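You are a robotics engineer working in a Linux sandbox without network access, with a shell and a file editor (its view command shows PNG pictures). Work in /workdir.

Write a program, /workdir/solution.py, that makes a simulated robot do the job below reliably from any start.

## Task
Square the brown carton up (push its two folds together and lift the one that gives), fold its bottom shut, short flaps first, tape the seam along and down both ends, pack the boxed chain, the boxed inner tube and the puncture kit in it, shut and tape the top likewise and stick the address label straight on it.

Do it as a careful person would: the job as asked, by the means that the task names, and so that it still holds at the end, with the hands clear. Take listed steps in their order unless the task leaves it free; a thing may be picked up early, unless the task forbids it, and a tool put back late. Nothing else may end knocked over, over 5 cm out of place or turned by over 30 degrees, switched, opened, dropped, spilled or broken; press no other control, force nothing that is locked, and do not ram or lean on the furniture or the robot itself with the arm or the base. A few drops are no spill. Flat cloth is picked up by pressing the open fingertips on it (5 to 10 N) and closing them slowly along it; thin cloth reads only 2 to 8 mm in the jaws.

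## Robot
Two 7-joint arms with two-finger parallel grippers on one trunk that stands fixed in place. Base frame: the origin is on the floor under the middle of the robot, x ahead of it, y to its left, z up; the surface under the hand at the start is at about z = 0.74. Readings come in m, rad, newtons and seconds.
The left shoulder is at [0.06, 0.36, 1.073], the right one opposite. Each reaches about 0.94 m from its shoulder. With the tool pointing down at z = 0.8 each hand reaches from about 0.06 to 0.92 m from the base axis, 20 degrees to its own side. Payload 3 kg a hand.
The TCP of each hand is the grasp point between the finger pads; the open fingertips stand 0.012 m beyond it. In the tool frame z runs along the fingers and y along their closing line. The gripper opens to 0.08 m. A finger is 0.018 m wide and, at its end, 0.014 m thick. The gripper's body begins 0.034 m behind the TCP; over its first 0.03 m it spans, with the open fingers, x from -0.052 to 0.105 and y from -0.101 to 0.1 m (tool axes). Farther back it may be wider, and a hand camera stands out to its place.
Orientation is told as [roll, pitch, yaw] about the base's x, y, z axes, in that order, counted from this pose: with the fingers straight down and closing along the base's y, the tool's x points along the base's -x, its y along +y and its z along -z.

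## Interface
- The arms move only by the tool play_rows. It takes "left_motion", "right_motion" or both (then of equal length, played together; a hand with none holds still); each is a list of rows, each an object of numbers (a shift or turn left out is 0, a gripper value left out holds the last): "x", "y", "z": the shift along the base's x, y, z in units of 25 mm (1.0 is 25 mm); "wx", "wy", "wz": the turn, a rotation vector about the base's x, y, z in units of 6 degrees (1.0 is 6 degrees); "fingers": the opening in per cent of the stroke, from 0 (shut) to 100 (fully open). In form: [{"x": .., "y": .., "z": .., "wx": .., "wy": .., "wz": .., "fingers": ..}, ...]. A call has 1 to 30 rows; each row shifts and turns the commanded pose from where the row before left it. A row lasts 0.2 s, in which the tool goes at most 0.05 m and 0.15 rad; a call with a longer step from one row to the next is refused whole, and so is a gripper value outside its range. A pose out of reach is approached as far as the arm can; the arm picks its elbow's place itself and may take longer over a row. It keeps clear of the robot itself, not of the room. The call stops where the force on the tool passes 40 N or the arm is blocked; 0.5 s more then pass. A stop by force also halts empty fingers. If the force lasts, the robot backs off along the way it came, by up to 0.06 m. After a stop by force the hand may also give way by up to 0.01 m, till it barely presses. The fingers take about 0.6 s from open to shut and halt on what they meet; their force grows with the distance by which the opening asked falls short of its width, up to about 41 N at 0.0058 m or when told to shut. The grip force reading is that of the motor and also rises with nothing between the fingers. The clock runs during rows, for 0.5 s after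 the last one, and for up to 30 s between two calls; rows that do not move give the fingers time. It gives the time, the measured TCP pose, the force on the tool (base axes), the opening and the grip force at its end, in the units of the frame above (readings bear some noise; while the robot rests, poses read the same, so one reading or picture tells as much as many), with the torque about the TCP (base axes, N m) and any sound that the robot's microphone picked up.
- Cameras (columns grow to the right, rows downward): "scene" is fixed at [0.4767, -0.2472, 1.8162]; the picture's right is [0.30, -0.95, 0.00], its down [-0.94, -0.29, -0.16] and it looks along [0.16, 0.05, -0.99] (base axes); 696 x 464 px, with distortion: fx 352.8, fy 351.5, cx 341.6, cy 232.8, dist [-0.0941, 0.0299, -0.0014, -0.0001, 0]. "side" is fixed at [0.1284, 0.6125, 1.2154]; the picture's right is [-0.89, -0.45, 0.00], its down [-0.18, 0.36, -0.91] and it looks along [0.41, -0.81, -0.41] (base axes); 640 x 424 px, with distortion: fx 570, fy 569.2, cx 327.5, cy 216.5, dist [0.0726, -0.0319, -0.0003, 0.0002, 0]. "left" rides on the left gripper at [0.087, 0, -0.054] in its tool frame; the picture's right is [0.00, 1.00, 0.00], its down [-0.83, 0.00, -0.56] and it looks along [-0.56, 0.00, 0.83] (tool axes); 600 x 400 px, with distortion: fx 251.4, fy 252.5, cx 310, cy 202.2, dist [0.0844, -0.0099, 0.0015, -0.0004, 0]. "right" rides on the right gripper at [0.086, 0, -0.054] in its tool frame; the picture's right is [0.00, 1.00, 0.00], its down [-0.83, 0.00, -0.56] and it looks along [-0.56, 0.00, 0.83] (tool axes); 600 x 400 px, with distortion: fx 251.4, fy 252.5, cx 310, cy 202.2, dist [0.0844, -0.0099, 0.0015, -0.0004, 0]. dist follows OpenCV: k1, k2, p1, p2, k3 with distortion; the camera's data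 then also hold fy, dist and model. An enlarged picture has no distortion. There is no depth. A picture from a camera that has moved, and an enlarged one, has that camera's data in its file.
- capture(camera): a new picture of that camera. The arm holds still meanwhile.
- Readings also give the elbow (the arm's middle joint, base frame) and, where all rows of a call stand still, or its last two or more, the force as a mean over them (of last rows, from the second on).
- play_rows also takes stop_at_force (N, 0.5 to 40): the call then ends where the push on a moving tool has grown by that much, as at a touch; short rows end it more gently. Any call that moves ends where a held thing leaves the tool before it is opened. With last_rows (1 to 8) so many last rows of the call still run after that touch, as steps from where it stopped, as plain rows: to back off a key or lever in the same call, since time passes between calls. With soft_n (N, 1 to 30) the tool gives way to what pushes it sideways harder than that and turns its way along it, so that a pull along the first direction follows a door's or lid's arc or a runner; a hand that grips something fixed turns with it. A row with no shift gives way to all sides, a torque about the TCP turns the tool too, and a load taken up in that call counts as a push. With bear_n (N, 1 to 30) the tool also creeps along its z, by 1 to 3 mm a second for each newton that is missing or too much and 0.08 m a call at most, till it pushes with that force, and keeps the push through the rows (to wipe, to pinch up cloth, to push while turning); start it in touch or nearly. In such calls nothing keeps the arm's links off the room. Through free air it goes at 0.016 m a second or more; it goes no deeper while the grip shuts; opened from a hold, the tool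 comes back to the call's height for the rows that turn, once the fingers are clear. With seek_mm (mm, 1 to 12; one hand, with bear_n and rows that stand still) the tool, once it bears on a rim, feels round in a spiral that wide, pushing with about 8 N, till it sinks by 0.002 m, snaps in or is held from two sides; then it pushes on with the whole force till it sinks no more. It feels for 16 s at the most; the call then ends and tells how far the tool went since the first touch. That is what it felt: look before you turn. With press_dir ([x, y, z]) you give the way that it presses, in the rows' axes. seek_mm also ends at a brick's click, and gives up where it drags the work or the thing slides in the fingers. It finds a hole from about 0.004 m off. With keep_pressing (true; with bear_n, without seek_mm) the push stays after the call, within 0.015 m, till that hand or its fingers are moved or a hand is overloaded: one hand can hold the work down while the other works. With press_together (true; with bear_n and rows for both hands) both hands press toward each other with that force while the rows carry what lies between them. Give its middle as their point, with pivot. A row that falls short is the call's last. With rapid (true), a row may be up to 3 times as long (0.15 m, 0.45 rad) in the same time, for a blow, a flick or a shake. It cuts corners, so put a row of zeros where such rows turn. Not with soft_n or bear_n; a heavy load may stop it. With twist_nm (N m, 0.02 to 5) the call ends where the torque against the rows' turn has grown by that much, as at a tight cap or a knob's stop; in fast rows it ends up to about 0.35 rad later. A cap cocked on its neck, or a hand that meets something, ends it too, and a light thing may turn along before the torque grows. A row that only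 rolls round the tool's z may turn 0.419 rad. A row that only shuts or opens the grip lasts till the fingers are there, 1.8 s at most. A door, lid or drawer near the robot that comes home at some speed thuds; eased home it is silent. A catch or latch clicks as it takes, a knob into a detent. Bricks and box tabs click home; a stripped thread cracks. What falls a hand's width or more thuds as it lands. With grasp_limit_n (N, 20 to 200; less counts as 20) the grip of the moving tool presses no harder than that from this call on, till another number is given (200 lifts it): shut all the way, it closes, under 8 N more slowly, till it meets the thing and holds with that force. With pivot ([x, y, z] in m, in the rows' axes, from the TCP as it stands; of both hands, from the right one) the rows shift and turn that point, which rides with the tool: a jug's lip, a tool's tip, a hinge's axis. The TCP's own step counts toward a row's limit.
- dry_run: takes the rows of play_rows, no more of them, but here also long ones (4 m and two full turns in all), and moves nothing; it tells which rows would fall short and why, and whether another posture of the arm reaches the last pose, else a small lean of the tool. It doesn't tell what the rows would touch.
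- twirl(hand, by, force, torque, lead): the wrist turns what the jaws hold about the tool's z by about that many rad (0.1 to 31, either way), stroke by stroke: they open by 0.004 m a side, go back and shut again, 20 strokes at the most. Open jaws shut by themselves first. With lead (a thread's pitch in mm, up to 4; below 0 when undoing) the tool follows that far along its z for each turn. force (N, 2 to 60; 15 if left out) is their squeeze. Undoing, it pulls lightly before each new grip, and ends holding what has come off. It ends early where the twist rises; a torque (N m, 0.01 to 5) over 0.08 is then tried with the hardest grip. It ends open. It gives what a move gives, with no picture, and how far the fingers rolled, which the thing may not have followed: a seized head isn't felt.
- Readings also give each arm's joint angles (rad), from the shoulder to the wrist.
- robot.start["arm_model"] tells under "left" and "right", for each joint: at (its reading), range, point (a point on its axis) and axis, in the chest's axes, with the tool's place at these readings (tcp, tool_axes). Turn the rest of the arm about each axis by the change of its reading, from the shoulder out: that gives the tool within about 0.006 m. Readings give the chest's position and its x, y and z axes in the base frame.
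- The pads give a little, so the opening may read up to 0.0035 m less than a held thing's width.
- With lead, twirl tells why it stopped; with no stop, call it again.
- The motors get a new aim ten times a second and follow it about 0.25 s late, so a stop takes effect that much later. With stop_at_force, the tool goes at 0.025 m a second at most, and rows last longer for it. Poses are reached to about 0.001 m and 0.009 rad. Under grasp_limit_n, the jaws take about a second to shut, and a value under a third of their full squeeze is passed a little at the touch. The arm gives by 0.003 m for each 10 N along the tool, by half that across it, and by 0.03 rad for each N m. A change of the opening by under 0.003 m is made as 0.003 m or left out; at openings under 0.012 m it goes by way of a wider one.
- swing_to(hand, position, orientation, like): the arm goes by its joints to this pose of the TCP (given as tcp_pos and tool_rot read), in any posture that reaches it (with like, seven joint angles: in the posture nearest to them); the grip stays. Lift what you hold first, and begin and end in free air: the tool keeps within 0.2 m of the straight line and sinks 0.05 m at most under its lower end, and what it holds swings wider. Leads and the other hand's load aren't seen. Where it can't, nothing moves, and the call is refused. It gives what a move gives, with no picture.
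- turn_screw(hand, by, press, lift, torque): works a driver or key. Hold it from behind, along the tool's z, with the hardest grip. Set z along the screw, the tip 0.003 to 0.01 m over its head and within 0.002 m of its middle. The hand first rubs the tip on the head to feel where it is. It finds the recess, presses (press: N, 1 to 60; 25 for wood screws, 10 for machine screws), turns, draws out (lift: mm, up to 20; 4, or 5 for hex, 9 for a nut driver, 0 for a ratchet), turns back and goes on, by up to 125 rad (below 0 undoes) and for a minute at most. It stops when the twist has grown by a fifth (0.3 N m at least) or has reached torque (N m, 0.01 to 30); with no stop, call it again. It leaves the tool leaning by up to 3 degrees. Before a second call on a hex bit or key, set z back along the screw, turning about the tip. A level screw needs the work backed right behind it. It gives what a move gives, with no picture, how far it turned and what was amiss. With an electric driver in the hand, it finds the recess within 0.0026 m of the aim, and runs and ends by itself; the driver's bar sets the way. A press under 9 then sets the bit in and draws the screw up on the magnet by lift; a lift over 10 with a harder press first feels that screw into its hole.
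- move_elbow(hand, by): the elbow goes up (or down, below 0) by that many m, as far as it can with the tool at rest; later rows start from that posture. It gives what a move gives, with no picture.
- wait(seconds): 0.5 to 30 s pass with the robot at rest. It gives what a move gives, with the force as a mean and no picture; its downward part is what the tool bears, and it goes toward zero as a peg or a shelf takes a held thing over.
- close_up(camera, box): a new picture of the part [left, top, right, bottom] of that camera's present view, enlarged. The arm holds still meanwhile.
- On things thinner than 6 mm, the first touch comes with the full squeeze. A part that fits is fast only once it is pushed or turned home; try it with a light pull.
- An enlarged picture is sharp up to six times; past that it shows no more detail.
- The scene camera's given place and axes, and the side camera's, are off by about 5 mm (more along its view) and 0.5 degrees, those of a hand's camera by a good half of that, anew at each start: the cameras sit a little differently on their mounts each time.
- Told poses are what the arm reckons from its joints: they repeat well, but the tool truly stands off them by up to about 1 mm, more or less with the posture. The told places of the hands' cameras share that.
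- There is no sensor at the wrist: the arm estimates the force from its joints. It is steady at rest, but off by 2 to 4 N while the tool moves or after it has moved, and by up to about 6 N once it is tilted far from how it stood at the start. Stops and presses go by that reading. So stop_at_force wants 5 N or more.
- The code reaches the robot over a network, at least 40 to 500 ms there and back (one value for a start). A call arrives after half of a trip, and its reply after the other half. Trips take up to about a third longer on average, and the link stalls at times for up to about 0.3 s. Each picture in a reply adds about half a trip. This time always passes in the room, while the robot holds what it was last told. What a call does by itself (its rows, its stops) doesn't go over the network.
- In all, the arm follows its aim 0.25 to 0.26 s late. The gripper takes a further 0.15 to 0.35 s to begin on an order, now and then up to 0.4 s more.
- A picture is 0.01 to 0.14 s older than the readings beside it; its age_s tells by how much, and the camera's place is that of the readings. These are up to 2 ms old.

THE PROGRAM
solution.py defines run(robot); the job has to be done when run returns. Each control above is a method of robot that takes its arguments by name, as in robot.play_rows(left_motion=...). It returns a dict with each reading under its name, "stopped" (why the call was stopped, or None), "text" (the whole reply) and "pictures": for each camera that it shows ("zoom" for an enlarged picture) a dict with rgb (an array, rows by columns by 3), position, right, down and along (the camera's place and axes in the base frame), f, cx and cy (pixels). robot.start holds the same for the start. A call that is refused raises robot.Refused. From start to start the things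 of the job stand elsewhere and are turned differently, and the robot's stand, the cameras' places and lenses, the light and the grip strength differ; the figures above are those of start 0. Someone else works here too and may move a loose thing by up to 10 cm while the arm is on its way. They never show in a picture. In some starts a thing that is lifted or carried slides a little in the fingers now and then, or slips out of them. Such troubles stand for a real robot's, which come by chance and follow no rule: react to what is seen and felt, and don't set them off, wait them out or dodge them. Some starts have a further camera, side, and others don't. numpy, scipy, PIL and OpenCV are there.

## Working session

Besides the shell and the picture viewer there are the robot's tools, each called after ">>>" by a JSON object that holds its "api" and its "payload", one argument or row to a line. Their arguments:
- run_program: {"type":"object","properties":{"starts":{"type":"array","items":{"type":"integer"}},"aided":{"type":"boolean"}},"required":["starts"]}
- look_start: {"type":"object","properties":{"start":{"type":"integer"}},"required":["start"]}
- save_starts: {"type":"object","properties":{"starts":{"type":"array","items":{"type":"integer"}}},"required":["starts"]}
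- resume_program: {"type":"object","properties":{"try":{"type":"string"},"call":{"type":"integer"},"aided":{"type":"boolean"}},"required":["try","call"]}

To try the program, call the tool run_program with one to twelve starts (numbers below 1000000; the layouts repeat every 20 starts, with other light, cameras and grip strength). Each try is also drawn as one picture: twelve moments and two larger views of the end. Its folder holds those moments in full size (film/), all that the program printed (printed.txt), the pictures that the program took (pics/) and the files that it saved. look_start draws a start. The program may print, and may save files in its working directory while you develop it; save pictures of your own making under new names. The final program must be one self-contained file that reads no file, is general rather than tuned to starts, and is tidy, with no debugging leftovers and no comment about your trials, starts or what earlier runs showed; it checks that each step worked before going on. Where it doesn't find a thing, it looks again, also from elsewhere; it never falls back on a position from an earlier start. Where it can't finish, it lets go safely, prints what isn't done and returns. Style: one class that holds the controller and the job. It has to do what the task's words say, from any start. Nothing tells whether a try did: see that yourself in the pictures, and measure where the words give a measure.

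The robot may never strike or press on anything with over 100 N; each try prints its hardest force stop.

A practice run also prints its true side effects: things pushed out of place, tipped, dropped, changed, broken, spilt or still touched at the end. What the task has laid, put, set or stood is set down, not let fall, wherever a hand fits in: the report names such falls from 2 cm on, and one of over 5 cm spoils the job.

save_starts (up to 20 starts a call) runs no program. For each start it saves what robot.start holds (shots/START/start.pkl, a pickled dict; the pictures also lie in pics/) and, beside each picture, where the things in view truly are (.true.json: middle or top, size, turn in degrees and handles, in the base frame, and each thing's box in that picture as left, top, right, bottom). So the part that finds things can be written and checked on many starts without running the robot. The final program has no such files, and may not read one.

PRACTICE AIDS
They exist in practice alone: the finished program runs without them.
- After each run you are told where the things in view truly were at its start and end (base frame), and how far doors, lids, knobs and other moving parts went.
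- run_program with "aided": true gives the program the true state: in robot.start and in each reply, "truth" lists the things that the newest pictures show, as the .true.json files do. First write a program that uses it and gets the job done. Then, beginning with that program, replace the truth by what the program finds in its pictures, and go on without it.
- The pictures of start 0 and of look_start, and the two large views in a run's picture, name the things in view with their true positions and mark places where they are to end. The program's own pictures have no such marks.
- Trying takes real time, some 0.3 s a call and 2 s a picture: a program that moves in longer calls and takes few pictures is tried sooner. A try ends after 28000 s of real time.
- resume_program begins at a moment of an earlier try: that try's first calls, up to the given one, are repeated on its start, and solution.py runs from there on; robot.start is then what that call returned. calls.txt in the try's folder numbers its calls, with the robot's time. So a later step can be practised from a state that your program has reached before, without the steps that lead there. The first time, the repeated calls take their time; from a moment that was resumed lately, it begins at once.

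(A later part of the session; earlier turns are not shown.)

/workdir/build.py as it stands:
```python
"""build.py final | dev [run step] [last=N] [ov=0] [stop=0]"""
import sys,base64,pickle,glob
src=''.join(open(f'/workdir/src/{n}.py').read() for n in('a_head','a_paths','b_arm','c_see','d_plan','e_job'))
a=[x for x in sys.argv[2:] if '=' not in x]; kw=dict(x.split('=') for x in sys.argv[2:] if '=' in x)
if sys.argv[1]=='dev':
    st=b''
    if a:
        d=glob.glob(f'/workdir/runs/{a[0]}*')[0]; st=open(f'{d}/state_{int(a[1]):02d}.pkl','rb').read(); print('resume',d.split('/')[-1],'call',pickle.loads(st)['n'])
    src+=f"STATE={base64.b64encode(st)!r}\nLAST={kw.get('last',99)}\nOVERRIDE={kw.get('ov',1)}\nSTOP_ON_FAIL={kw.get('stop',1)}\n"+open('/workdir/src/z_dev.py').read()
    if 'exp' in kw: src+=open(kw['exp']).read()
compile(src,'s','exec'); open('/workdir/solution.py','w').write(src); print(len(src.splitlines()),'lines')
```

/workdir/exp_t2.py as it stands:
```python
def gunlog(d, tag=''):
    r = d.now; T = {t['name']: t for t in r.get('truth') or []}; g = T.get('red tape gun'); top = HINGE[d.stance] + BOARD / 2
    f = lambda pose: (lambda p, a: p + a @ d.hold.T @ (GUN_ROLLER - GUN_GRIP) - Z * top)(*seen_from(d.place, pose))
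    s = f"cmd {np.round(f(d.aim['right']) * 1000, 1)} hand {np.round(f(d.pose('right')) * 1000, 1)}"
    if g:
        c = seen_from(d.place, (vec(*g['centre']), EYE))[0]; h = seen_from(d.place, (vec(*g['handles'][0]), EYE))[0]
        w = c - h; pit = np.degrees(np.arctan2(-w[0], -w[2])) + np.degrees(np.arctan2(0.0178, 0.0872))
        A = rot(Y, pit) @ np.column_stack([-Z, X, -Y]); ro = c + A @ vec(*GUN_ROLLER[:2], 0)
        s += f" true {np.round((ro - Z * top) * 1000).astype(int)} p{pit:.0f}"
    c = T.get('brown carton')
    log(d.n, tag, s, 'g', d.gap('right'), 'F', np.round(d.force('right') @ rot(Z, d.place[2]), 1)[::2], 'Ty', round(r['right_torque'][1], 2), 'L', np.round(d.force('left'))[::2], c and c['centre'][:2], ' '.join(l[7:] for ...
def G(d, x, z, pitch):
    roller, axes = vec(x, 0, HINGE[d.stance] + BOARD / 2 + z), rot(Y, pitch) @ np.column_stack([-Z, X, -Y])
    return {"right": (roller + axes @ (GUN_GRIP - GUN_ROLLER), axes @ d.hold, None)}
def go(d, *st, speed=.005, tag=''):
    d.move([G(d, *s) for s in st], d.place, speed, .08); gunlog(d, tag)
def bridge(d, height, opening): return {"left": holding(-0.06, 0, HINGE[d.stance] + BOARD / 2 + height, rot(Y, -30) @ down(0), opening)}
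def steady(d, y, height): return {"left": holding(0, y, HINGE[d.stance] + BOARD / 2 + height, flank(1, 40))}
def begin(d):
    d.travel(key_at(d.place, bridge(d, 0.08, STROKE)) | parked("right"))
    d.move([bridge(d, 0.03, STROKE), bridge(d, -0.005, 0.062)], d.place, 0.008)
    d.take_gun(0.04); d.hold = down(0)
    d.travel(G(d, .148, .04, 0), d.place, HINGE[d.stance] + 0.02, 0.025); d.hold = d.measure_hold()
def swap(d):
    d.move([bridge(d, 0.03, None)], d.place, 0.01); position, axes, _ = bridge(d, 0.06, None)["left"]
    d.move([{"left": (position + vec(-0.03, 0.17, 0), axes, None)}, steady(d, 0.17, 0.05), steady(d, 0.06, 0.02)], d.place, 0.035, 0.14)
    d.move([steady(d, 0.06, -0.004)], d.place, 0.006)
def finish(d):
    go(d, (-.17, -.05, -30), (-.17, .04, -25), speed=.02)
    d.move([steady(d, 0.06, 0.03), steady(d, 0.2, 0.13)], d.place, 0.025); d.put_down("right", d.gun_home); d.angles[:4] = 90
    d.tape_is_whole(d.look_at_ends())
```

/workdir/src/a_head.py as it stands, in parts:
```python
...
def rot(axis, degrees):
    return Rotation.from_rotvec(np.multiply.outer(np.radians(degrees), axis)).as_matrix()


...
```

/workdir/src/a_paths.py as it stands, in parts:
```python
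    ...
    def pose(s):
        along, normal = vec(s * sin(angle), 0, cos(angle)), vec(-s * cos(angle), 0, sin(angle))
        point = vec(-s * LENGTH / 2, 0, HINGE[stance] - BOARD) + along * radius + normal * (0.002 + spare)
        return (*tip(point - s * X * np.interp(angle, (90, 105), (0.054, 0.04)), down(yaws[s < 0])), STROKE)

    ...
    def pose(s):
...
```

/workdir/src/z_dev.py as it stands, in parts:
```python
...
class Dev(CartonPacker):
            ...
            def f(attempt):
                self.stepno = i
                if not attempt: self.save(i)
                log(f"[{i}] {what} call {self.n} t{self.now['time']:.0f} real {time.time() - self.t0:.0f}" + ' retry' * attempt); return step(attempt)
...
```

>>> {"api": "run_program", "payload": {
  "starts": [7,14,5,2,3,4,8],
  "aided": true
}}

```text
start 7: the program ran to its end; ended at 4 s after 2 calls; force stops 0; side effects: none; picture: runs/055_start7/film.png
truly, at the start (base frame, m): brown carton middle [0.705, -0.182, 0.742], turned -96.0 degrees; boxed chain middle [0.637, 0.103, 0.757], turned 2.0 degrees; brown carton inside top [0.665, -0.178, 0.818], turned -96.0 degrees; boxed inner tube middle [0.634, 0.183, 0.766], turned 2.0 degrees; puncture kit middle [0.639, 0.023, 0.756], turned 2.0 degrees; address label middle [0.856, -0.407, 0.815], turned -91.0 degrees; order tray middle [0.637, 0.103, 0.747], turned -88.0 degrees; brown carton back bottom flap middle [0.606, -0.322, 0.751], turned to 0.0 degrees (shut 90.0, open 0.0); brown carton right bottom flap middle [0.606, -0.358, 0.744], turned to -0.0 degrees (shut 90.0, open 0.0); brown carton front bottom flap middle [0.621, -0.173, 0.742], turned to 0.0 degrees (shut 90.0, open 0.0); brown carton left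 bottom flap middle [0.629, -0.139, 0.748], turned to 0.0 degrees (shut 90.0, open 0.0); brown carton back wall middle [0.689, -0.331, 0.751], turned to 178.0 degrees (shut 90.0, open 0.0); brown carton left wall middle [0.708, -0.147, 0.748], turned to 2.0 degrees (shut 90.0, open 0.0); brown carton back top flap middle [0.773, -0.34, 0.751], turned to 0.0 degrees (shut 90.0, open 0.0); brown carton front top flap middle [0.788, -0.191, 0.742], turned to 0.0 degrees (shut 90.0, open 0.0); brown carton left top flap middle [0.788, -0.155, 0.748], turned to 0.0 degrees (shut 90.0, open 0.0)
truly, at the end (base frame, m): brown carton middle [0.705, -0.182, 0.742], turned -96.0 degrees; boxed chain middle [0.637, 0.103, 0.757], turned 2.0 degrees; brown carton inside top [0.665, -0.178, 0.818], turned -96.0 degrees; boxed inner tube middle [0.634, 0.183, 0.766], turned 2.0 degrees; puncture kit middle [0.639, 0.023, 0.756], turned 2.0 degrees; address label middle [0.856, -0.407, 0.815], turned -91.0 degrees; order tray middle [0.637, 0.103, 0.747], turned -88.0 degrees; brown carton back bottom flap middle [0.606, -0.322, 0.751], turned to 0.0 degrees (shut 90.0, open 0.0); brown carton right bottom flap middle [0.606, -0.358, 0.744], turned to -0.0 degrees (shut 90.0, open 0.0); brown carton front bottom flap middle [0.621, -0.173, 0.742], turned to 0.0 degrees (shut 90.0, open 0.0); brown carton left bottom flap middle [0.629, -0.139, 0.748], turned to 0.0 degrees (shut 90.0, open 0.0); brown carton back wall middle [0.689, -0.331, 0.751], turned to 178.0 degrees (shut 90.0, open 0.0); brown carton left wall middle [0.708, -0.147, 0.748], turned to 2.0 degrees (shut 90.0, open 0.0); brown carton back top flap middle [0.773, -0.34, 0.751], turned to 0.0 degrees (shut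 90.0, open 0.0); brown carton front top flap middle [0.788, -0.191, 0.742], turned to 0.0 degrees (shut 90.0, open 0.0); brown carton left top flap middle [0.788, -0.155, 0.748], turned to 0.0 degrees (shut 90.0, open 0.0)
truly, parts that move: brown carton back bottom flap turns from 90 (shut) to 0 (open) degrees: 0 at the start, 0 to 0 on the way, 0 at the end; brown carton right bottom flap turns from 90 (shut) to 0 (open) degrees: -0 at the start, -0 to -0 on the way, -0 at the end; brown carton front bottom flap turns from 90 (shut) to 0 (open) degrees: 0 at the start, 0 to 0 on the way, 0 at the end; brown carton left bottom flap turns from 90 (shut) to 0 (open) degrees: 0 at the start, 0 to 0 on the way, 0 at the end; brown carton back wall turns from 90 (shut) to 0 (open) degrees: 178 at the start, 178 to 178 on the way, 178 at the end; brown carton left wall turns from 90 (shut) to 0 (open) degrees: 2 at the start, 2 to 2 on the way, 2 at the end; brown carton back top flap turns from 90 (shut) to 0 (open) degrees: 0 at the start, 0 to 0 on the way, 0 at the end; brown carton front top flap turns from 90 (shut) to 0 (open) degrees: 0 at the start, 0 to 0 on the way, 0 at the end

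start 14: the program ran to its end; ended at 4 s after 2 calls; force stops 0; side effects: none; picture: runs/055_start14/film.png
truly, at the start (base frame, m): brown carton middle [0.569, -0.099, 0.742], turned -86.0 degrees; boxed chain middle [0.553, 0.209, 0.757], turned 4.0 degrees; brown carton inside top [0.53, -0.102, 0.819], turned -86.0 degrees; boxed inner tube middle [0.547, 0.289, 0.766], turned 4.0 degrees; puncture kit middle [0.56, 0.129, 0.756], turned 4.0 degrees; address label middle [0.744, -0.305, 0.815], turned -98.0 degrees; brown carton back wall middle [0.579, -0.249, 0.751], turned to 178.0 degrees (shut 90.0, open 0.0); brown carton back top flap middle [0.663, -0.244, 0.751], turned to 0.0 degrees (shut 90.0, open 0.0); brown carton right wall middle [0.581, -0.284, 0.744], turned to 2.0 degrees (shut 90.0, open 0.0); brown carton right top flap middle [0.661, -0.279, 0.744], turned to 0.0 degrees (shut 90.0, open 0.0); brown carton back bottom flap middle [0.495, -0.254, 0.751], turned to 0.0 degrees (shut 90.0, open 0.0); order tray middle [0.553, 0.209, 0.747], turned -86.0 degrees; brown carton right bottom flap middle [0.501, -0.289, 0.744], turned to -0.0 degrees (shut 90.0, open 0.0); label feeder middle [0.769, -0.309, 0.777], turned -98.0 degrees; brown carton front top flap middle [0.653, -0.094, 0.742], turned to 0.0 degrees (shut 90.0, open 0.0); brown carton left wall middle [0.567, -0.064, 0.749], turned to 2.0 degrees (shut 90.0, open 0.0)
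truly, at the end (base frame, m): brown carton middle [0.569, -0.099, 0.742], turned -86.0 degrees; boxed chain middle [0.553, 0.209, 0.757], turned 4.0 degrees; brown carton inside top [0.53, -0.102, 0.819], turned -86.0 degrees; boxed inner tube middle [0.547, 0.289, 0.766], turned 4.0 degrees; puncture kit middle [0.56, 0.129, 0.756], turned 4.0 degrees; address label middle [0.744, -0.305, 0.815], turned -98.0 degrees; brown carton back wall middle [0.579, -0.249, 0.751], turned to 178.0 degrees (shut 90.0, open 0.0); brown carton back top flap middle [0.663, -0.244, 0.751], turned to 0.0 degrees (shut 90.0, open 0.0); brown carton right wall middle [0.581, -0.284, 0.744], turned to 2.0 degrees (shut 90.0, open 0.0); brown carton right top flap middle [0.661, -0.279, 0.744], turned to 0.0 degrees (shut 90.0, open 0.0); brown carton back bottom flap middle [0.495, -0.254, 0.751], turned to 0.0 degrees (shut 90.0, open 0.0); order tray middle [0.553, 0.209, 0.747], turned -86.0 degrees; brown carton right bottom flap middle [0.501, -0.289, 0.744], turned to -0.0 degrees (shut 90.0, open 0.0); label feeder middle [0.769, -0.309, 0.777], turned -98.0 degrees; brown carton front top flap middle [0.653, -0.094, 0.742], turned to 0.0 degrees (shut 90.0, open 0.0); brown carton left wall middle [0.567, -0.064, 0.749], turned to 2.0 degrees (shut 90.0, open 0.0)
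truly, parts that move: brown carton back wall turns from 90 (shut) to 0 (open) degrees: 178 at the start, 178 to 178 on the way, 178 at the end; brown carton back top flap turns from 90 (shut) to 0 (open) degrees: 0 at the start, 0 to 0 on the way, 0 at the end; brown carton right wall turns from 90 (shut) to 0 (open) degrees: 2 at the start, 2 to 2 on the way, 2 at the end; brown carton right top flap turns from 90 (shut) to 0 (open) degrees: 0 at the start, 0 to 0 on the way, 0 at the end; brown carton back bottom flap turns from 90 (shut) to 0 (open) degrees: 0 at the start, 0 to 0 on the way, 0 at the end; brown carton right bottom flap turns from 90 (shut) to 0 (open) degrees: -0 at the start, -0 to -0 on the way, -0 at the end; brown carton front top flap turns from 90 (shut) to 0 (open) degrees: 0 at the start, 0 to 0 on the way, 0 at the end; brown carton left wall turns from 90 (shut) to 0 (open) degrees: 2 at the start, 2 to 2 on the way, 2 at the end

start 5: the program ran to its end; ended at 4 s after 2 calls; force stops 0; side effects: none; picture: runs/055_start5/film.png
truly, at the start (base frame, m): brown carton middle [0.452, -0.154, 0.742], turned -108.0 degrees; boxed chain middle [0.447, 0.174, 0.757], turned 6.0 degrees; brown carton inside top [0.414, -0.142, 0.818], turned -108.0 degrees; boxed inner tube middle [0.439, 0.253, 0.766], turned 6.0 degrees; puncture kit middle [0.455, 0.094, 0.756], turned 6.0 degrees; address label middle [0.68, -0.368, 0.815], turned -79.0 degrees; brown carton back wall middle [0.406, -0.297, 0.751], turned to 178.0 degrees (shut 90.0, open 0.0); brown carton back top flap middle [0.486, -0.323, 0.751], turned to 0.0 degrees (shut 90.0, open 0.0); brown carton back bottom flap middle [0.326, -0.272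, 0.751], turned to 0.0 degrees (shut 90.0, open 0.0); brown carton right bottom flap middle [0.319, -0.306, 0.744], turned to -0.0 degrees (shut 90.0, open 0.0); brown carton front top flap middle [0.532, -0.18, 0.742], turned to 0.0 degrees (shut 90.0, open 0.0); brown carton left wall middle [0.462, -0.121, 0.748], turned to 2.0 degrees (shut 90.0, open 0.0); brown carton front bottom flap middle [0.372, -0.129, 0.742], turned to 0.0 degrees (shut 90.0, open 0.0); brown carton left top flap middle [0.539, -0.145, 0.748], turned to 0.0 degrees (shut 90.0, open 0.0); folded orange t-shirt middle [0.71, 0.257, 0.771], turned -89.0 degrees; brown carton left bottom flap middle [0.386, -0.097, 0.748], turned to 0.0 degrees (shut 90.0, open 0.0)
truly, at the end (base frame, m): brown carton middle [0.452, -0.154, 0.742], turned -108.0 degrees; boxed chain middle [0.447, 0.174, 0.757], turned 6.0 degrees; brown carton inside top [0.414, -0.142, 0.818], turned -108.0 degrees; boxed inner tube middle [0.439, 0.253, 0.766], turned 6.0 degrees; puncture kit middle [0.455, 0.094, 0.756], turned 6.0 degrees; address label middle [0.68, -0.368, 0.815], turned -79.0 degrees; brown carton back wall middle [0.406, -0.297, 0.751], turned to 178.0 degrees (shut 90.0, open 0.0); brown carton back top flap middle [0.486, -0.323, 0.751], turned to 0.0 degrees (shut 90.0, open 0.0); brown carton back bottom flap middle [0.326, -0.272, 0.751], turned to 0.0 degrees (shut 90.0, open 0.0); brown carton right bottom flap middle [0.319, -0.306, 0.744], turned to -0.0 degrees (shut 90.0, open 0.0); brown carton front top flap middle [0.532, -0.18, 0.742], turned to 0.0 degrees (shut 90.0, open 0.0); brown carton left wall middle [0.462, -0.121, 0.748], turned to 2.0 degrees (shut 90.0, open 0.0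); brown carton front bottom flap middle [0.372, -0.129, 0.742], turned to 0.0 degrees (shut 90.0, open 0.0); brown carton left top flap middle [0.539, -0.145, 0.748], turned to 0.0 degrees (shut 90.0, open 0.0); folded orange t-shirt middle [0.71, 0.257, 0.771], turned -89.0 degrees; brown carton left bottom flap middle [0.386, -0.097, 0.748], turned to 0.0 degrees (shut 90.0, open 0.0)
truly, parts that move: brown carton back wall turns from 90 (shut) to 0 (open) degrees: 178 at the start, 178 to 178 on the way, 178 at the end; brown carton back top flap turns from 90 (shut) to 0 (open) degrees: 0 at the start, 0 to 0 on the way, 0 at the end; brown carton back bottom flap turns from 90 (shut) to 0 (open) degrees: 0 at the start, 0 to 0 on the way, 0 at the end; brown carton right bottom flap turns from 90 (shut) to 0 (open) degrees: -0 at the start, -0 to -0 on the way, -0 at the end; brown carton front top flap turns from 90 (shut) to 0 (open) degrees: 0 at the start, 0 to 0 on the way, 0 at the end; brown carton left wall turns from 90 (shut) to 0 (open) degrees: 2 at the start, 2 to 2 on the way, 2 at the end; brown carton front bottom flap turns from 90 (shut) to 0 (open) degrees: 0 at the start, 0 to 0 on the way, 0 at the end; brown carton left top flap turns from 90 (shut) to 0 (open) degrees: 0 at the start, 0 to 0 on the way, 0 at the end

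start 2: the program ran to its end; ended at 4 s after 2 calls; force stops 0; side effects: none; picture: runs/055_start2/film.png
truly, at the start (base frame, m): brown carton middle [0.521, -0.076, 0.742], turned -94.0 degrees; boxed chain middle [0.548, 0.21, 0.757], turned 1.0 degrees; brown carton inside top [0.482, -0.073, 0.818], turned -94.0 degrees; boxed inner tube middle [0.546, 0.29, 0.766], turned 1.0 degrees; puncture kit middle [0.55, 0.13, 0.756], turned 1.0 degrees; address label middle [0.744, -0.35, 0.815], turned -66.0 degrees; order tray middle [0.548, 0.21, 0.747], turned -89.0 degrees; brown carton back wall middle [0.511, -0.225, 0.751], turned to 178.0 degrees (shut 90.0, open 0.0); brown carton back bottom flap middle [0.427, -0.219, 0.751], turned to 0.0 degrees (shut 90.0, open 0.0); brown carton right wall middle [0.508, -0.26, 0.744], turned to 2.0 degrees (shut 90.0, open 0.0); brown carton right bottom flap middle [0.428, -0.254, 0.744], turned to -0.0 degrees (shut 90.0, open 0.0); folded orange t-shirt middle [0.81, 0.307, 0.771], turned -89.0 degrees; brown carton back top flap middle [0.594, -0.231, 0.751], turned to 0.0 degrees (shut 90.0, open 0.0); brown carton right top flap middle [0.588, -0.266, 0.744], turned to -0.0 degrees (shut 90.0, open 0.0); folded orange t-shirt middle [0.818, 0.312, 0.75], turned -91.0 degrees; brown carton front bottom flap middle [0.438, -0.07, 0.742], turned to 0.0 degrees (shut 90.0, open 0.0)
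truly, at the end (base frame, m): brown carton middle [0.521, -0.076, 0.742], turned -94.0 degrees; boxed chain middle [0.548, 0.21, 0.757], turned 1.0 degrees; brown carton inside top [0.482, -0.073, 0.818], turned -94.0 degrees; boxed inner tube middle [0.546, 0.29, 0.766], turned 1.0 degrees; puncture kit middle [0.55, 0.13, 0.756], turned 1.0 degrees; address label middle [0.744, -0.35, 0.815], turned -66.0 degrees; order tray middle [0.548, 0.21, 0.747], turned -89.0 degrees; brown carton back wall middle [0.511, -0.225, 0.751], turned to 178.0 degrees (shut 90.0, open 0.0); brown carton back bottom flap middle [0.427, -0.219, 0.751], turned to 0.0 degrees (shut 90.0, open 0.0); brown carton right wall middle [0.508, -0.26, 0.744], turned to 2.0 degrees (shut 90.0, open 0.0); brown carton right bottom flap middle [0.428, -0.254, 0.744], turned to -0.0 degrees (shut 90.0, open 0.0); folded orange t-shirt middle [0.81, 0.307, 0.771], turned -89.0 degrees; brown carton back top flap middle [0.594, -0.231, 0.751], turned to 0.0 degrees (shut 90.0, open 0.0); brown carton right top flap middle [0.588, -0.266, 0.744], turned to -0.0 degrees (shut 90.0, open 0.0); folded orange t-shirt middle [0.818, 0.312, 0.75], turned -91.0 degrees; brown carton front bottom flap middle [0.438, -0.07, 0.742], turned to 0.0 degrees (shut 90.0, open 0.0)
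truly, parts that move: brown carton back wall turns from 90 (shut) to 0 (open) degrees: 178 at the start, 178 to 178 on the way, 178 at the end; brown carton back bottom flap turns from 90 (shut) to 0 (open) degrees: 0 at the start, 0 to 0 on the way, 0 at the end; brown carton right wall turns from 90 (shut) to 0 (open) degrees: 2 at the start, 2 to 2 on the way, 2 at the end; brown carton right bottom flap turns from 90 (shut) to 0 (open) degrees: -0 at the start, -0 to -0 on the way, -0 at the end; brown carton back top flap turns from 90 (shut) to 0 (open) degrees: 0 at the start, 0 to 0 on the way, 0 at the end; brown carton right top flap turns from 90 (shut) to 0 (open) degrees: -0 at the start, -0 to -0 on the way, -0 at the end; brown carton front bottom flap turns from 90 (shut) to 0 (open) degrees: 0 at the start, 0 to 0 on the way, 0 at the end

start 3: the program ran to its end; ended at 4 s after 2 calls; force stops 0; side effects: none; picture: runs/055_start3/film.png
truly, at the start (base frame, m): brown carton middle [0.578, -0.07, 0.742], turned -63.0 degrees; boxed chain middle [0.609, 0.219, 0.757], turned -3.0 degrees; brown carton inside top [0.543, -0.088, 0.819], turned -63.0 degrees; boxed inner tube middle [0.614, 0.299, 0.766], turned -3.0 degrees; puncture kit middle [0.604, 0.14, 0.756], turned -3.0 degrees; address label middle [0.807, -0.313, 0.815], turned -96.0 degrees; order tray middle [0.609, 0.219, 0.747], turned -93.0 degrees; brown carton back wall middle [0.647, -0.203, 0.751], turned to 178.0 degrees (shut 90.0, open 0.0); brown carton back bottom flap middle [0.573, -0.242, 0.751], turned to 0.3 degrees (shut 90.0, open 0.0); brown carton right wall middle [0.663, -0.234, 0.744], turned to 2.0 degrees (shut 90.0, open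 0.0); brown carton right bottom flap middle [0.592, -0.271, 0.744], turned to -0.0 degrees (shut 90.0, open 0.0); brown carton back top flap middle [0.721, -0.164, 0.751], turned to 0.0 degrees (shut 90.0, open 0.0); brown carton front bottom flap middle [0.504, -0.108, 0.742], turned to 0.0 degrees (shut 90.0, open 0.0); brown carton left wall middle [0.562, -0.039, 0.749], turned to 2.0 degrees (shut 90.0, open 0.0); brown carton left bottom flap middle [0.491, -0.075, 0.749], turned to 0.0 degrees (shut 90.0, open 0.0); brown carton front top flap middle [0.653, -0.031, 0.742], turned to 0.0 degrees (shut 90.0, open 0.0)
truly, at the end (base frame, m): brown carton middle [0.578, -0.07, 0.742], turned -63.0 degrees; boxed chain middle [0.609, 0.219, 0.757], turned -3.0 degrees; brown carton inside top [0.543, -0.088, 0.819], turned -63.0 degrees; boxed inner tube middle [0.614, 0.299, 0.766], turned -3.0 degrees; puncture kit middle [0.604, 0.14, 0.756], turned -3.0 degrees; address label middle [0.807, -0.313, 0.815], turned -96.0 degrees; order tray middle [0.609, 0.219, 0.747], turned -93.0 degrees; brown carton back wall middle [0.647, -0.203, 0.751], turned to 178.0 degrees (shut 90.0, open 0.0); brown carton back bottom flap middle [0.573, -0.242, 0.751], turned to 0.3 degrees (shut 90.0, open 0.0); brown carton right wall middle [0.663, -0.234, 0.744], turned to 2.0 degrees (shut 90.0, open 0.0); brown carton right bottom flap middle [0.592, -0.271, 0.744], turned to -0.0 degrees (shut 90.0, open 0.0); brown carton back top flap middle [0.721, -0.164, 0.751], turned to 0.0 degrees (shut 90.0, open 0.0); brown carton front bottom flap middle [0.504, -0.108, 0.742], turned to 0.0 degrees (shut 90.0, open 0.0); brown carton left wall middle [0.562, -0.039, 0.749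], turned to 2.0 degrees (shut 90.0, open 0.0); brown carton left bottom flap middle [0.491, -0.075, 0.749], turned to 0.0 degrees (shut 90.0, open 0.0); brown carton front top flap middle [0.653, -0.031, 0.742], turned to 0.0 degrees (shut 90.0, open 0.0)
truly, parts that move: brown carton back wall turns from 90 (shut) to 0 (open) degrees: 178 at the start, 178 to 178 on the way, 178 at the end; brown carton back bottom flap turns from 90 (shut) to 0 (open) degrees: 0.3 at the start, 0.3 to 0.3 on the way, 0.3 at the end; brown carton right wall turns from 90 (shut) to 0 (open) degrees: 2 at the start, 2 to 2 on the way, 2 at the end; brown carton right bottom flap turns from 90 (shut) to 0 (open) degrees: -0 at the start, -0 to -0 on the way, -0 at the end; brown carton back top flap turns from 90 (shut) to 0 (open) degrees: 0 at the start, 0 to 0 on the way, 0 at the end; brown carton front bottom flap turns from 90 (shut) to 0 (open) degrees: 0 at the start, 0 to 0 on the way, 0 at the end; brown carton left wall turns from 90 (shut) to 0 (open) degrees: 2 at the start, 2 to 2 on the way, 2 at the end; brown carton left bottom flap turns from 90 (shut) to 0 (open) degrees: 0 at the start, 0 to 0 on the way, 0 at the end

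start 4: the program ran to its end; ended at 4 s after 2 calls; force stops 0; side effects: none; picture: runs/055_start4/film.png
truly, at the start (base frame, m): brown carton middle [0.554, -0.121, 0.742], turned -102.0 degrees; boxed chain middle [0.528, 0.162, 0.757], turned -2.0 degrees; brown carton inside top [0.515, -0.113, 0.819], turned -102.0 degrees; boxed inner tube middle [0.53, 0.242, 0.766], turned -2.0 degrees; puncture kit middle [0.525, 0.082, 0.756], turned -2.0 degrees; address label middle [0.757, -0.345, 0.815], turned -91.0 degrees; order tray middle [0.528, 0.162, 0.747], turned -92.0 degrees; brown carton back top flap middle [0.603, -0.285, 0.751], turned to 0.0 degrees (shut 90.0, open 0.0); brown carton back wall middle [0.522, -0.267, 0.751], turned to 178.0 degrees (shut 90.0, open 0.0); label feeder middle [0.783, -0.346, 0.777], turned -91.0 degrees; brown carton back bottom flap middle [0.44, -0.249, 0.751], turned to 0.0 degrees (shut 90.0, open 0.0); brown carton right bottom flap middle [0.436, -0.284, 0.744], turned to 0.0 degrees (shut 90.0, open 0.0); brown carton front top flap middle [0.636, -0.139, 0.742], turned to 0.0 degrees (shut 90.0, open 0.0); folded orange t-shirt middle [0.81, 0.257, 0.771], turned -89.0 degrees; brown carton left top flap middle [0.639, -0.104, 0.749], turned to 0.0 degrees (shut 90.0, open 0.0); folded orange t-shirt middle [0.818, 0.262, 0.75], turned -91.0 degrees
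truly, at the end (base frame, m): brown carton middle [0.554, -0.121, 0.742], turned -102.0 degrees; boxed chain middle [0.528, 0.162, 0.757], turned -2.0 degrees; brown carton inside top [0.515, -0.113, 0.819], turned -102.0 degrees; boxed inner tube middle [0.53, 0.242, 0.766], turned -2.0 degrees; puncture kit middle [0.525, 0.082, 0.756], turned -2.0 degrees; address label middle [0.757, -0.345, 0.815], turned -91.0 degrees; order tray middle [0.528, 0.162, 0.747], turned -92.0 degrees; brown carton back top flap middle [0.603, -0.285, 0.751], turned to 0.0 degrees (shut 90.0, open 0.0); brown carton back wall middle [0.522, -0.267, 0.751], turned to 178.0 degrees (shut 90.0, open 0.0); label feeder middle [0.783, -0.346, 0.777], turned -91.0 degrees; brown carton back bottom flap middle [0.44, -0.249, 0.751], turned to 0.0 degrees (shut 90.0, open 0.0); brown carton right bottom flap middle [0.436, -0.284, 0.744], turned to 0.0 degrees (shut 90.0, open 0.0); brown carton front top flap middle [0.636, -0.139, 0.742], turned to 0.0 degrees (shut 90.0, open 0.0); folded orange t-shirt middle [0.81, 0.257, 0.771], turned -89.0 degrees; brown carton left top flap middle [0.639, -0.104, 0.749], turned to 0.0 degrees (shut 90.0, open 0.0); folded orange t-shirt middle [0.818, 0.262, 0.75], turned -91.0 degrees
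truly, parts that move: brown carton back top flap turns from 90 (shut) to 0 (open) degrees: 0 at the start, 0 to 0 on the way, 0 at the end; brown carton back wall turns from 90 (shut) to 0 (open) degrees: 178 at the start, 178 to 178 on the way, 178 at the end; brown carton back bottom flap turns from 90 (shut) to 0 (open) degrees: 0 at the start, 0 to 0 on the way, 0 at the end; brown carton right bottom flap turns from 90 (shut) to 0 (open) degrees: 0 at the start, 0 to 0 on the way, 0 at the end; brown carton front top flap turns from 90 (shut) to 0 (open) degrees: 0 at the start, 0 to 0 on the way, 0 at the end; brown carton left top flap turns from 90 (shut) to 0 (open) degrees: 0 at the start, 0 to 0 on the way, 0 at the end

start 8: the program ran to its end; ended at 4 s after 2 calls; force stops 0; side effects: none; picture: runs/055_start8/film.png
truly, at the start (base frame, m): brown carton middle [0.529, -0.005, 0.742], turned -89.0 degrees; boxed chain middle [0.534, 0.283, 0.757], turned -4.0 degrees; brown carton inside top [0.489, -0.006, 0.818], turned -89.0 degrees; boxed inner tube middle [0.539, 0.363, 0.766], turned -4.0 degrees; puncture kit middle [0.529, 0.203, 0.756], turned -4.0 degrees; address label middle [0.744, -0.236, 0.815], turned -99.0 degrees; brown carton back top flap middle [0.615, -0.153, 0.751], turned to 0.0 degrees (shut 90.0, open 0.0); brown carton back wall middle [0.532, -0.155, 0.751], turned to 178.0 degrees (shut 90.0, open 0.0); brown carton right top flap middle [0.612, -0.188, 0.744], turned to -0.0 degrees (shut 90.0, open 0.0); brown carton right wall middle [0.532, -0.19, 0.744], turned to 2.0 degrees (shut 90.0, open 0.0); brown carton front top flap middle [0.613, -0.003, 0.742], turned to 0.0 degrees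 (shut 90.0, open 0.0); brown carton left top flap middle [0.608, 0.032, 0.748], turned to 0.0 degrees (shut 90.0, open 0.0); brown carton back bottom flap middle [0.448, -0.156, 0.751], turned to 0.0 degrees (shut 90.0, open 0.0); brown carton left wall middle [0.528, 0.03, 0.748], turned to 2.0 degrees (shut 90.0, open 0.0); label feeder middle [0.77, -0.24, 0.777], turned -99.0 degrees; order tray middle [0.534, 0.283, 0.747], turned -94.0 degrees
truly, at the end (base frame, m): brown carton middle [0.529, -0.005, 0.742], turned -89.0 degrees; boxed chain middle [0.534, 0.283, 0.757], turned -4.0 degrees; brown carton inside top [0.489, -0.006, 0.818], turned -89.0 degrees; boxed inner tube middle [0.539, 0.363, 0.766], turned -4.0 degrees; puncture kit middle [0.529, 0.203, 0.756], turned -4.0 degrees; address label middle [0.744, -0.236, 0.815], turned -99.0 degrees; brown carton back top flap middle [0.615, -0.153, 0.751], turned to 0.0 degrees (shut 90.0, open 0.0); brown carton back wall middle [0.532, -0.155, 0.751], turned to 178.0 degrees (shut 90.0, open 0.0); brown carton right top flap middle [0.612, -0.188, 0.744], turned to -0.0 degrees (shut 90.0, open 0.0); brown carton right wall middle [0.532, -0.19, 0.744], turned to 2.0 degrees (shut 90.0, open 0.0); brown carton front top flap middle [0.613, -0.003, 0.742], turned to 0.0 degrees (shut 90.0, open 0.0); brown carton left top flap middle [0.608, 0.032, 0.748], turned to 0.0 degrees (shut 90.0, open 0.0); brown carton back bottom flap middle [0.448, -0.156, 0.751], turned to 0.0 degrees (shut 90.0, open 0.0); brown carton left wall middle [0.528, 0.03, 0.748], turned to 2.0 degrees (shut 90.0, open 0.0); label feeder middle [0.77, -0.24, 0.777], turned -99.0 degrees; order tray middle [0.534, 0.283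, 0.747], turned -94.0 degrees
truly, parts that move: brown carton back top flap turns from 90 (shut) to 0 (open) degrees: 0 at the start, 0 to 0 on the way, 0 at the end; brown carton back wall turns from 90 (shut) to 0 (open) degrees: 178 at the start, 178 to 178 on the way, 178 at the end; brown carton right top flap turns from 90 (shut) to 0 (open) degrees: -0 at the start, -0 to -0 on the way, -0 at the end; brown carton right wall turns from 90 (shut) to 0 (open) degrees: 2 at the start, 2 to 2 on the way, 2 at the end; brown carton front top flap turns from 90 (shut) to 0 (open) degrees: 0 at the start, 0 to 0 on the way, 0 at the end; brown carton left top flap turns from 90 (shut) to 0 (open) degrees: 0 at the start, 0 to 0 on the way, 0 at the end; brown carton back bottom flap turns from 90 (shut) to 0 (open) degrees: 0 at the start, 0 to 0 on the way, 0 at the end; brown carton left wall turns from 90 (shut) to 0 (open) degrees: 2 at the start, 2 to 2 on the way, 2 at the end
```

```bash
cd /workdir && for d in runs/055_*; do echo $d $(head -1 $d/log.txt); done
```

```text
runs/055_start14 grip 32.1 32.2
runs/055_start2 grip 17.6 18.0
runs/055_start3 grip 24.2 24.5
runs/055_start4 grip 30.5 30.5
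runs/055_start5 grip 20.5 20.3
runs/055_start7 grip 18.3 18.8
runs/055_start8 grip 20.4 20.6
```

```bash
cd /workdir
python3 - <<'EOF'
s=open('/workdir/exp_t2.py').read()
s=s.replace("def G(d, x, z, pitch):","def G(d, x, z, pitch, roll=0):").replace("axes @ d.hold, None)}","rot(Y, roll) @ axes @ d.hold, None)}")
s=s.replace('''f"cmd {np.round(f(d.aim['right']) * 1000, 1)} hand {np.round(f(d.pose('right')) * 1000, 1)}"''','''f"lag {np.round((f(d.pose('right')) - f(d.aim['right'])) * 1000, 1)[::2]}"''')
s=s.replace("gunlog(d, tag)\n","gunlog(d, tag + str(tuple(round(float(v), 4) for v in st[-1])))\n")
open('/workdir/exp_t2.py','w').write(s)
EOF
cp exp_t2.py e1.py; cat >> e1.py <<'EOF'
def experiment(d):
    begin(d); go(d, (.142, -.05, 0), speed=.02); go(d, (.126, -.05, 0))
    for r in (3, 6, 9, 12, 15, 18): go(d, (.126, -.05, 0, r))
    for z in (-.04, -.03, -.02, -.008): go(d, (.126, z, 0, 18))
    for r in (15, 12, 9, 6, 3, 0): go(d, (.126, -.008, 0, r))
    go(d, (.125, 0, 0), (.1235, .008, 0), (.119, .014, 0), (.106, .0145, 0), (.104, .008, 0)); go(d, (0, .008, 0), speed=.009)
    swap(d); go(d, *((x, 0.008, x * 58 / 0.108) for x in np.linspace(0, -0.108, 13)), speed=.012)
    go(d, (-0.113, 0.011, -58), (-0.124, 0.006, -58), (-0.128, -0.004, -58), (-0.126, -0.012, -58))
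    for r in (3, 6, 9, 12, 15, 18): go(d, (-.126, -.012, -58, -r))
    for z in (-.022, -.032, -.042, -.052): go(d, (-.126, z, -58, -18))
    for p in (-51, -45, -40, -35, -30): go(d, (-.126, -.052, p, -18))
    go(d, (-.17, -.05, -30, -18), speed=.01)
    finish(d)
EOF
python3 build.py dev 051_start7 5 exp=e1.py
```

```text
resume 051_start7 call 102
1678 lines
```

>>> {"api": "resume_program", "payload": {
  "try": "051_start7",
  "call": 102,
  "aided": true
}}

```text
start 7: the program ran to its end; ended at 401 s after 69 calls; force stops 0; side effects: none; picture: runs/056_start7/film.png
truly, at the start (base frame, m): brown carton middle [0.705, -0.182, 0.742], turned -96.0 degrees; boxed chain middle [0.637, 0.103, 0.757], turned 2.0 degrees; brown carton inside top [0.665, -0.178, 0.818], turned -96.0 degrees; boxed inner tube middle [0.634, 0.183, 0.766], turned 2.0 degrees; puncture kit middle [0.639, 0.023, 0.756], turned 2.0 degrees; address label middle [0.856, -0.407, 0.815], turned -91.0 degrees; order tray middle [0.637, 0.103, 0.747], turned -88.0 degrees; brown carton back bottom flap middle [0.606, -0.322, 0.751], turned to 0.0 degrees (shut 90.0, open 0.0); brown carton right bottom flap middle [0.606, -0.358, 0.744], turned to -0.0 degrees (shut 90.0, open 0.0); brown carton front bottom flap middle [0.621, -0.173, 0.742], turned to 0.0 degrees (shut 90.0, open 0.0); brown carton left bottom flap middle [0.629, -0.139, 0.748], turned to 0.0 degrees (shut 90.0, open 0.0); brown carton back wall middle [0.689, -0.331, 0.751], turned to 178.0 degrees (shut 90.0, open 0.0); brown carton left wall middle [0.708, -0.147, 0.748], turned to 2.0 degrees (shut 90.0, open 0.0); brown carton back top flap middle [0.773, -0.34, 0.751], turned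 to 0.0 degrees (shut 90.0, open 0.0); brown carton front top flap middle [0.788, -0.191, 0.742], turned to 0.0 degrees (shut 90.0, open 0.0); brown carton left top flap middle [0.788, -0.155, 0.748], turned to 0.0 degrees (shut 90.0, open 0.0)
truly, at the end (base frame, m): brown carton middle [0.673, -0.083, 0.861], turned 148.0 degrees; boxed chain middle [0.637, 0.107, 0.757], turned 1.0 degrees; brown carton inside top [0.633, -0.149, 0.901], turned 148.0 degrees; boxed inner tube middle [0.635, 0.187, 0.766], turned 1.0 degrees; puncture kit middle [0.639, 0.027, 0.756], turned 1.0 degrees; address label middle [0.856, -0.407, 0.815], turned -91.0 degrees; brown carton right bottom flap middle [0.567, -0.11, 0.902], turned to 91.2 degrees (shut 90.0, open 0.0); brown carton back bottom flap middle [0.603, -0.185, 0.93], turned to 53.0 degrees (shut 90.0, open 0.0); brown carton left bottom flap middle [0.694, -0.184, 0.903], turned to 90.3 degrees (shut 90.0, open 0.0); brown carton left wall middle [0.726, -0.206, 0.861], turned to 87.4 degrees (shut 90.0, open 0.0); brown carton right wall middle [0.535, -0.088, 0.861], turned to 87.4 degrees (shut 90.0, open 0.0); brown carton front bottom flap middle [0.665, -0.098, 0.941], turned to 26.4 degrees (shut 90.0, open 0.0); brown carton back wall middle [0.587, -0.211, 0.861], turned to 92.6 degrees (shut 90.0, open 0.0); brown carton left top flap middle [0.726, -0.206, 0.782], turned to 0.0 degrees (shut 90.0, open 0.0); brown carton right top flap middle [0.536, -0.089, 0.782], turned to 1.4 degrees (shut 90.0, open 0.0); brown carton back top flap middle [0.587, -0.21, 0.778], turned to 0.2 degrees (shut 90.0, open 0.0)
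truly, parts that move: brown carton back bottom flap turns from 90 (shut) to 0 (open) degrees: 0 at the start, -1.9 to 90.4 on the way, 53 at the end; brown carton right bottom flap turns from 90 (shut) to 0 (open) degrees: -0 at the start, -0 to 151.7 on the way, 91.2 at the end; brown carton front bottom flap turns from 90 (shut) to 0 (open) degrees: 0 at the start, 0 to 90.3 on the way, 26.4 at the end; brown carton left bottom flap turns from 90 (shut) to 0 (open) degrees: 0 at the start, 0 to 150.2 on the way, 90.3 at the end; brown carton back wall turns from 90 (shut) to 0 (open) degrees: 178 at the start, 45 to 178 on the way, 92.6 at the end; brown carton left wall turns from 90 (shut) to 0 (open) degrees: 2 at the start, 2 to 135 on the way, 87.4 at the end; brown carton back top flap turns from 90 (shut) to 0 (open) degrees: 0 at the start, -0.9 to 1.6 on the way, 0.2 at the end; brown carton front top flap turns from 90 (shut) to 0 (open) degrees: 0 at the start, 0 to 7.1 on the way, 1.1 at the end
```

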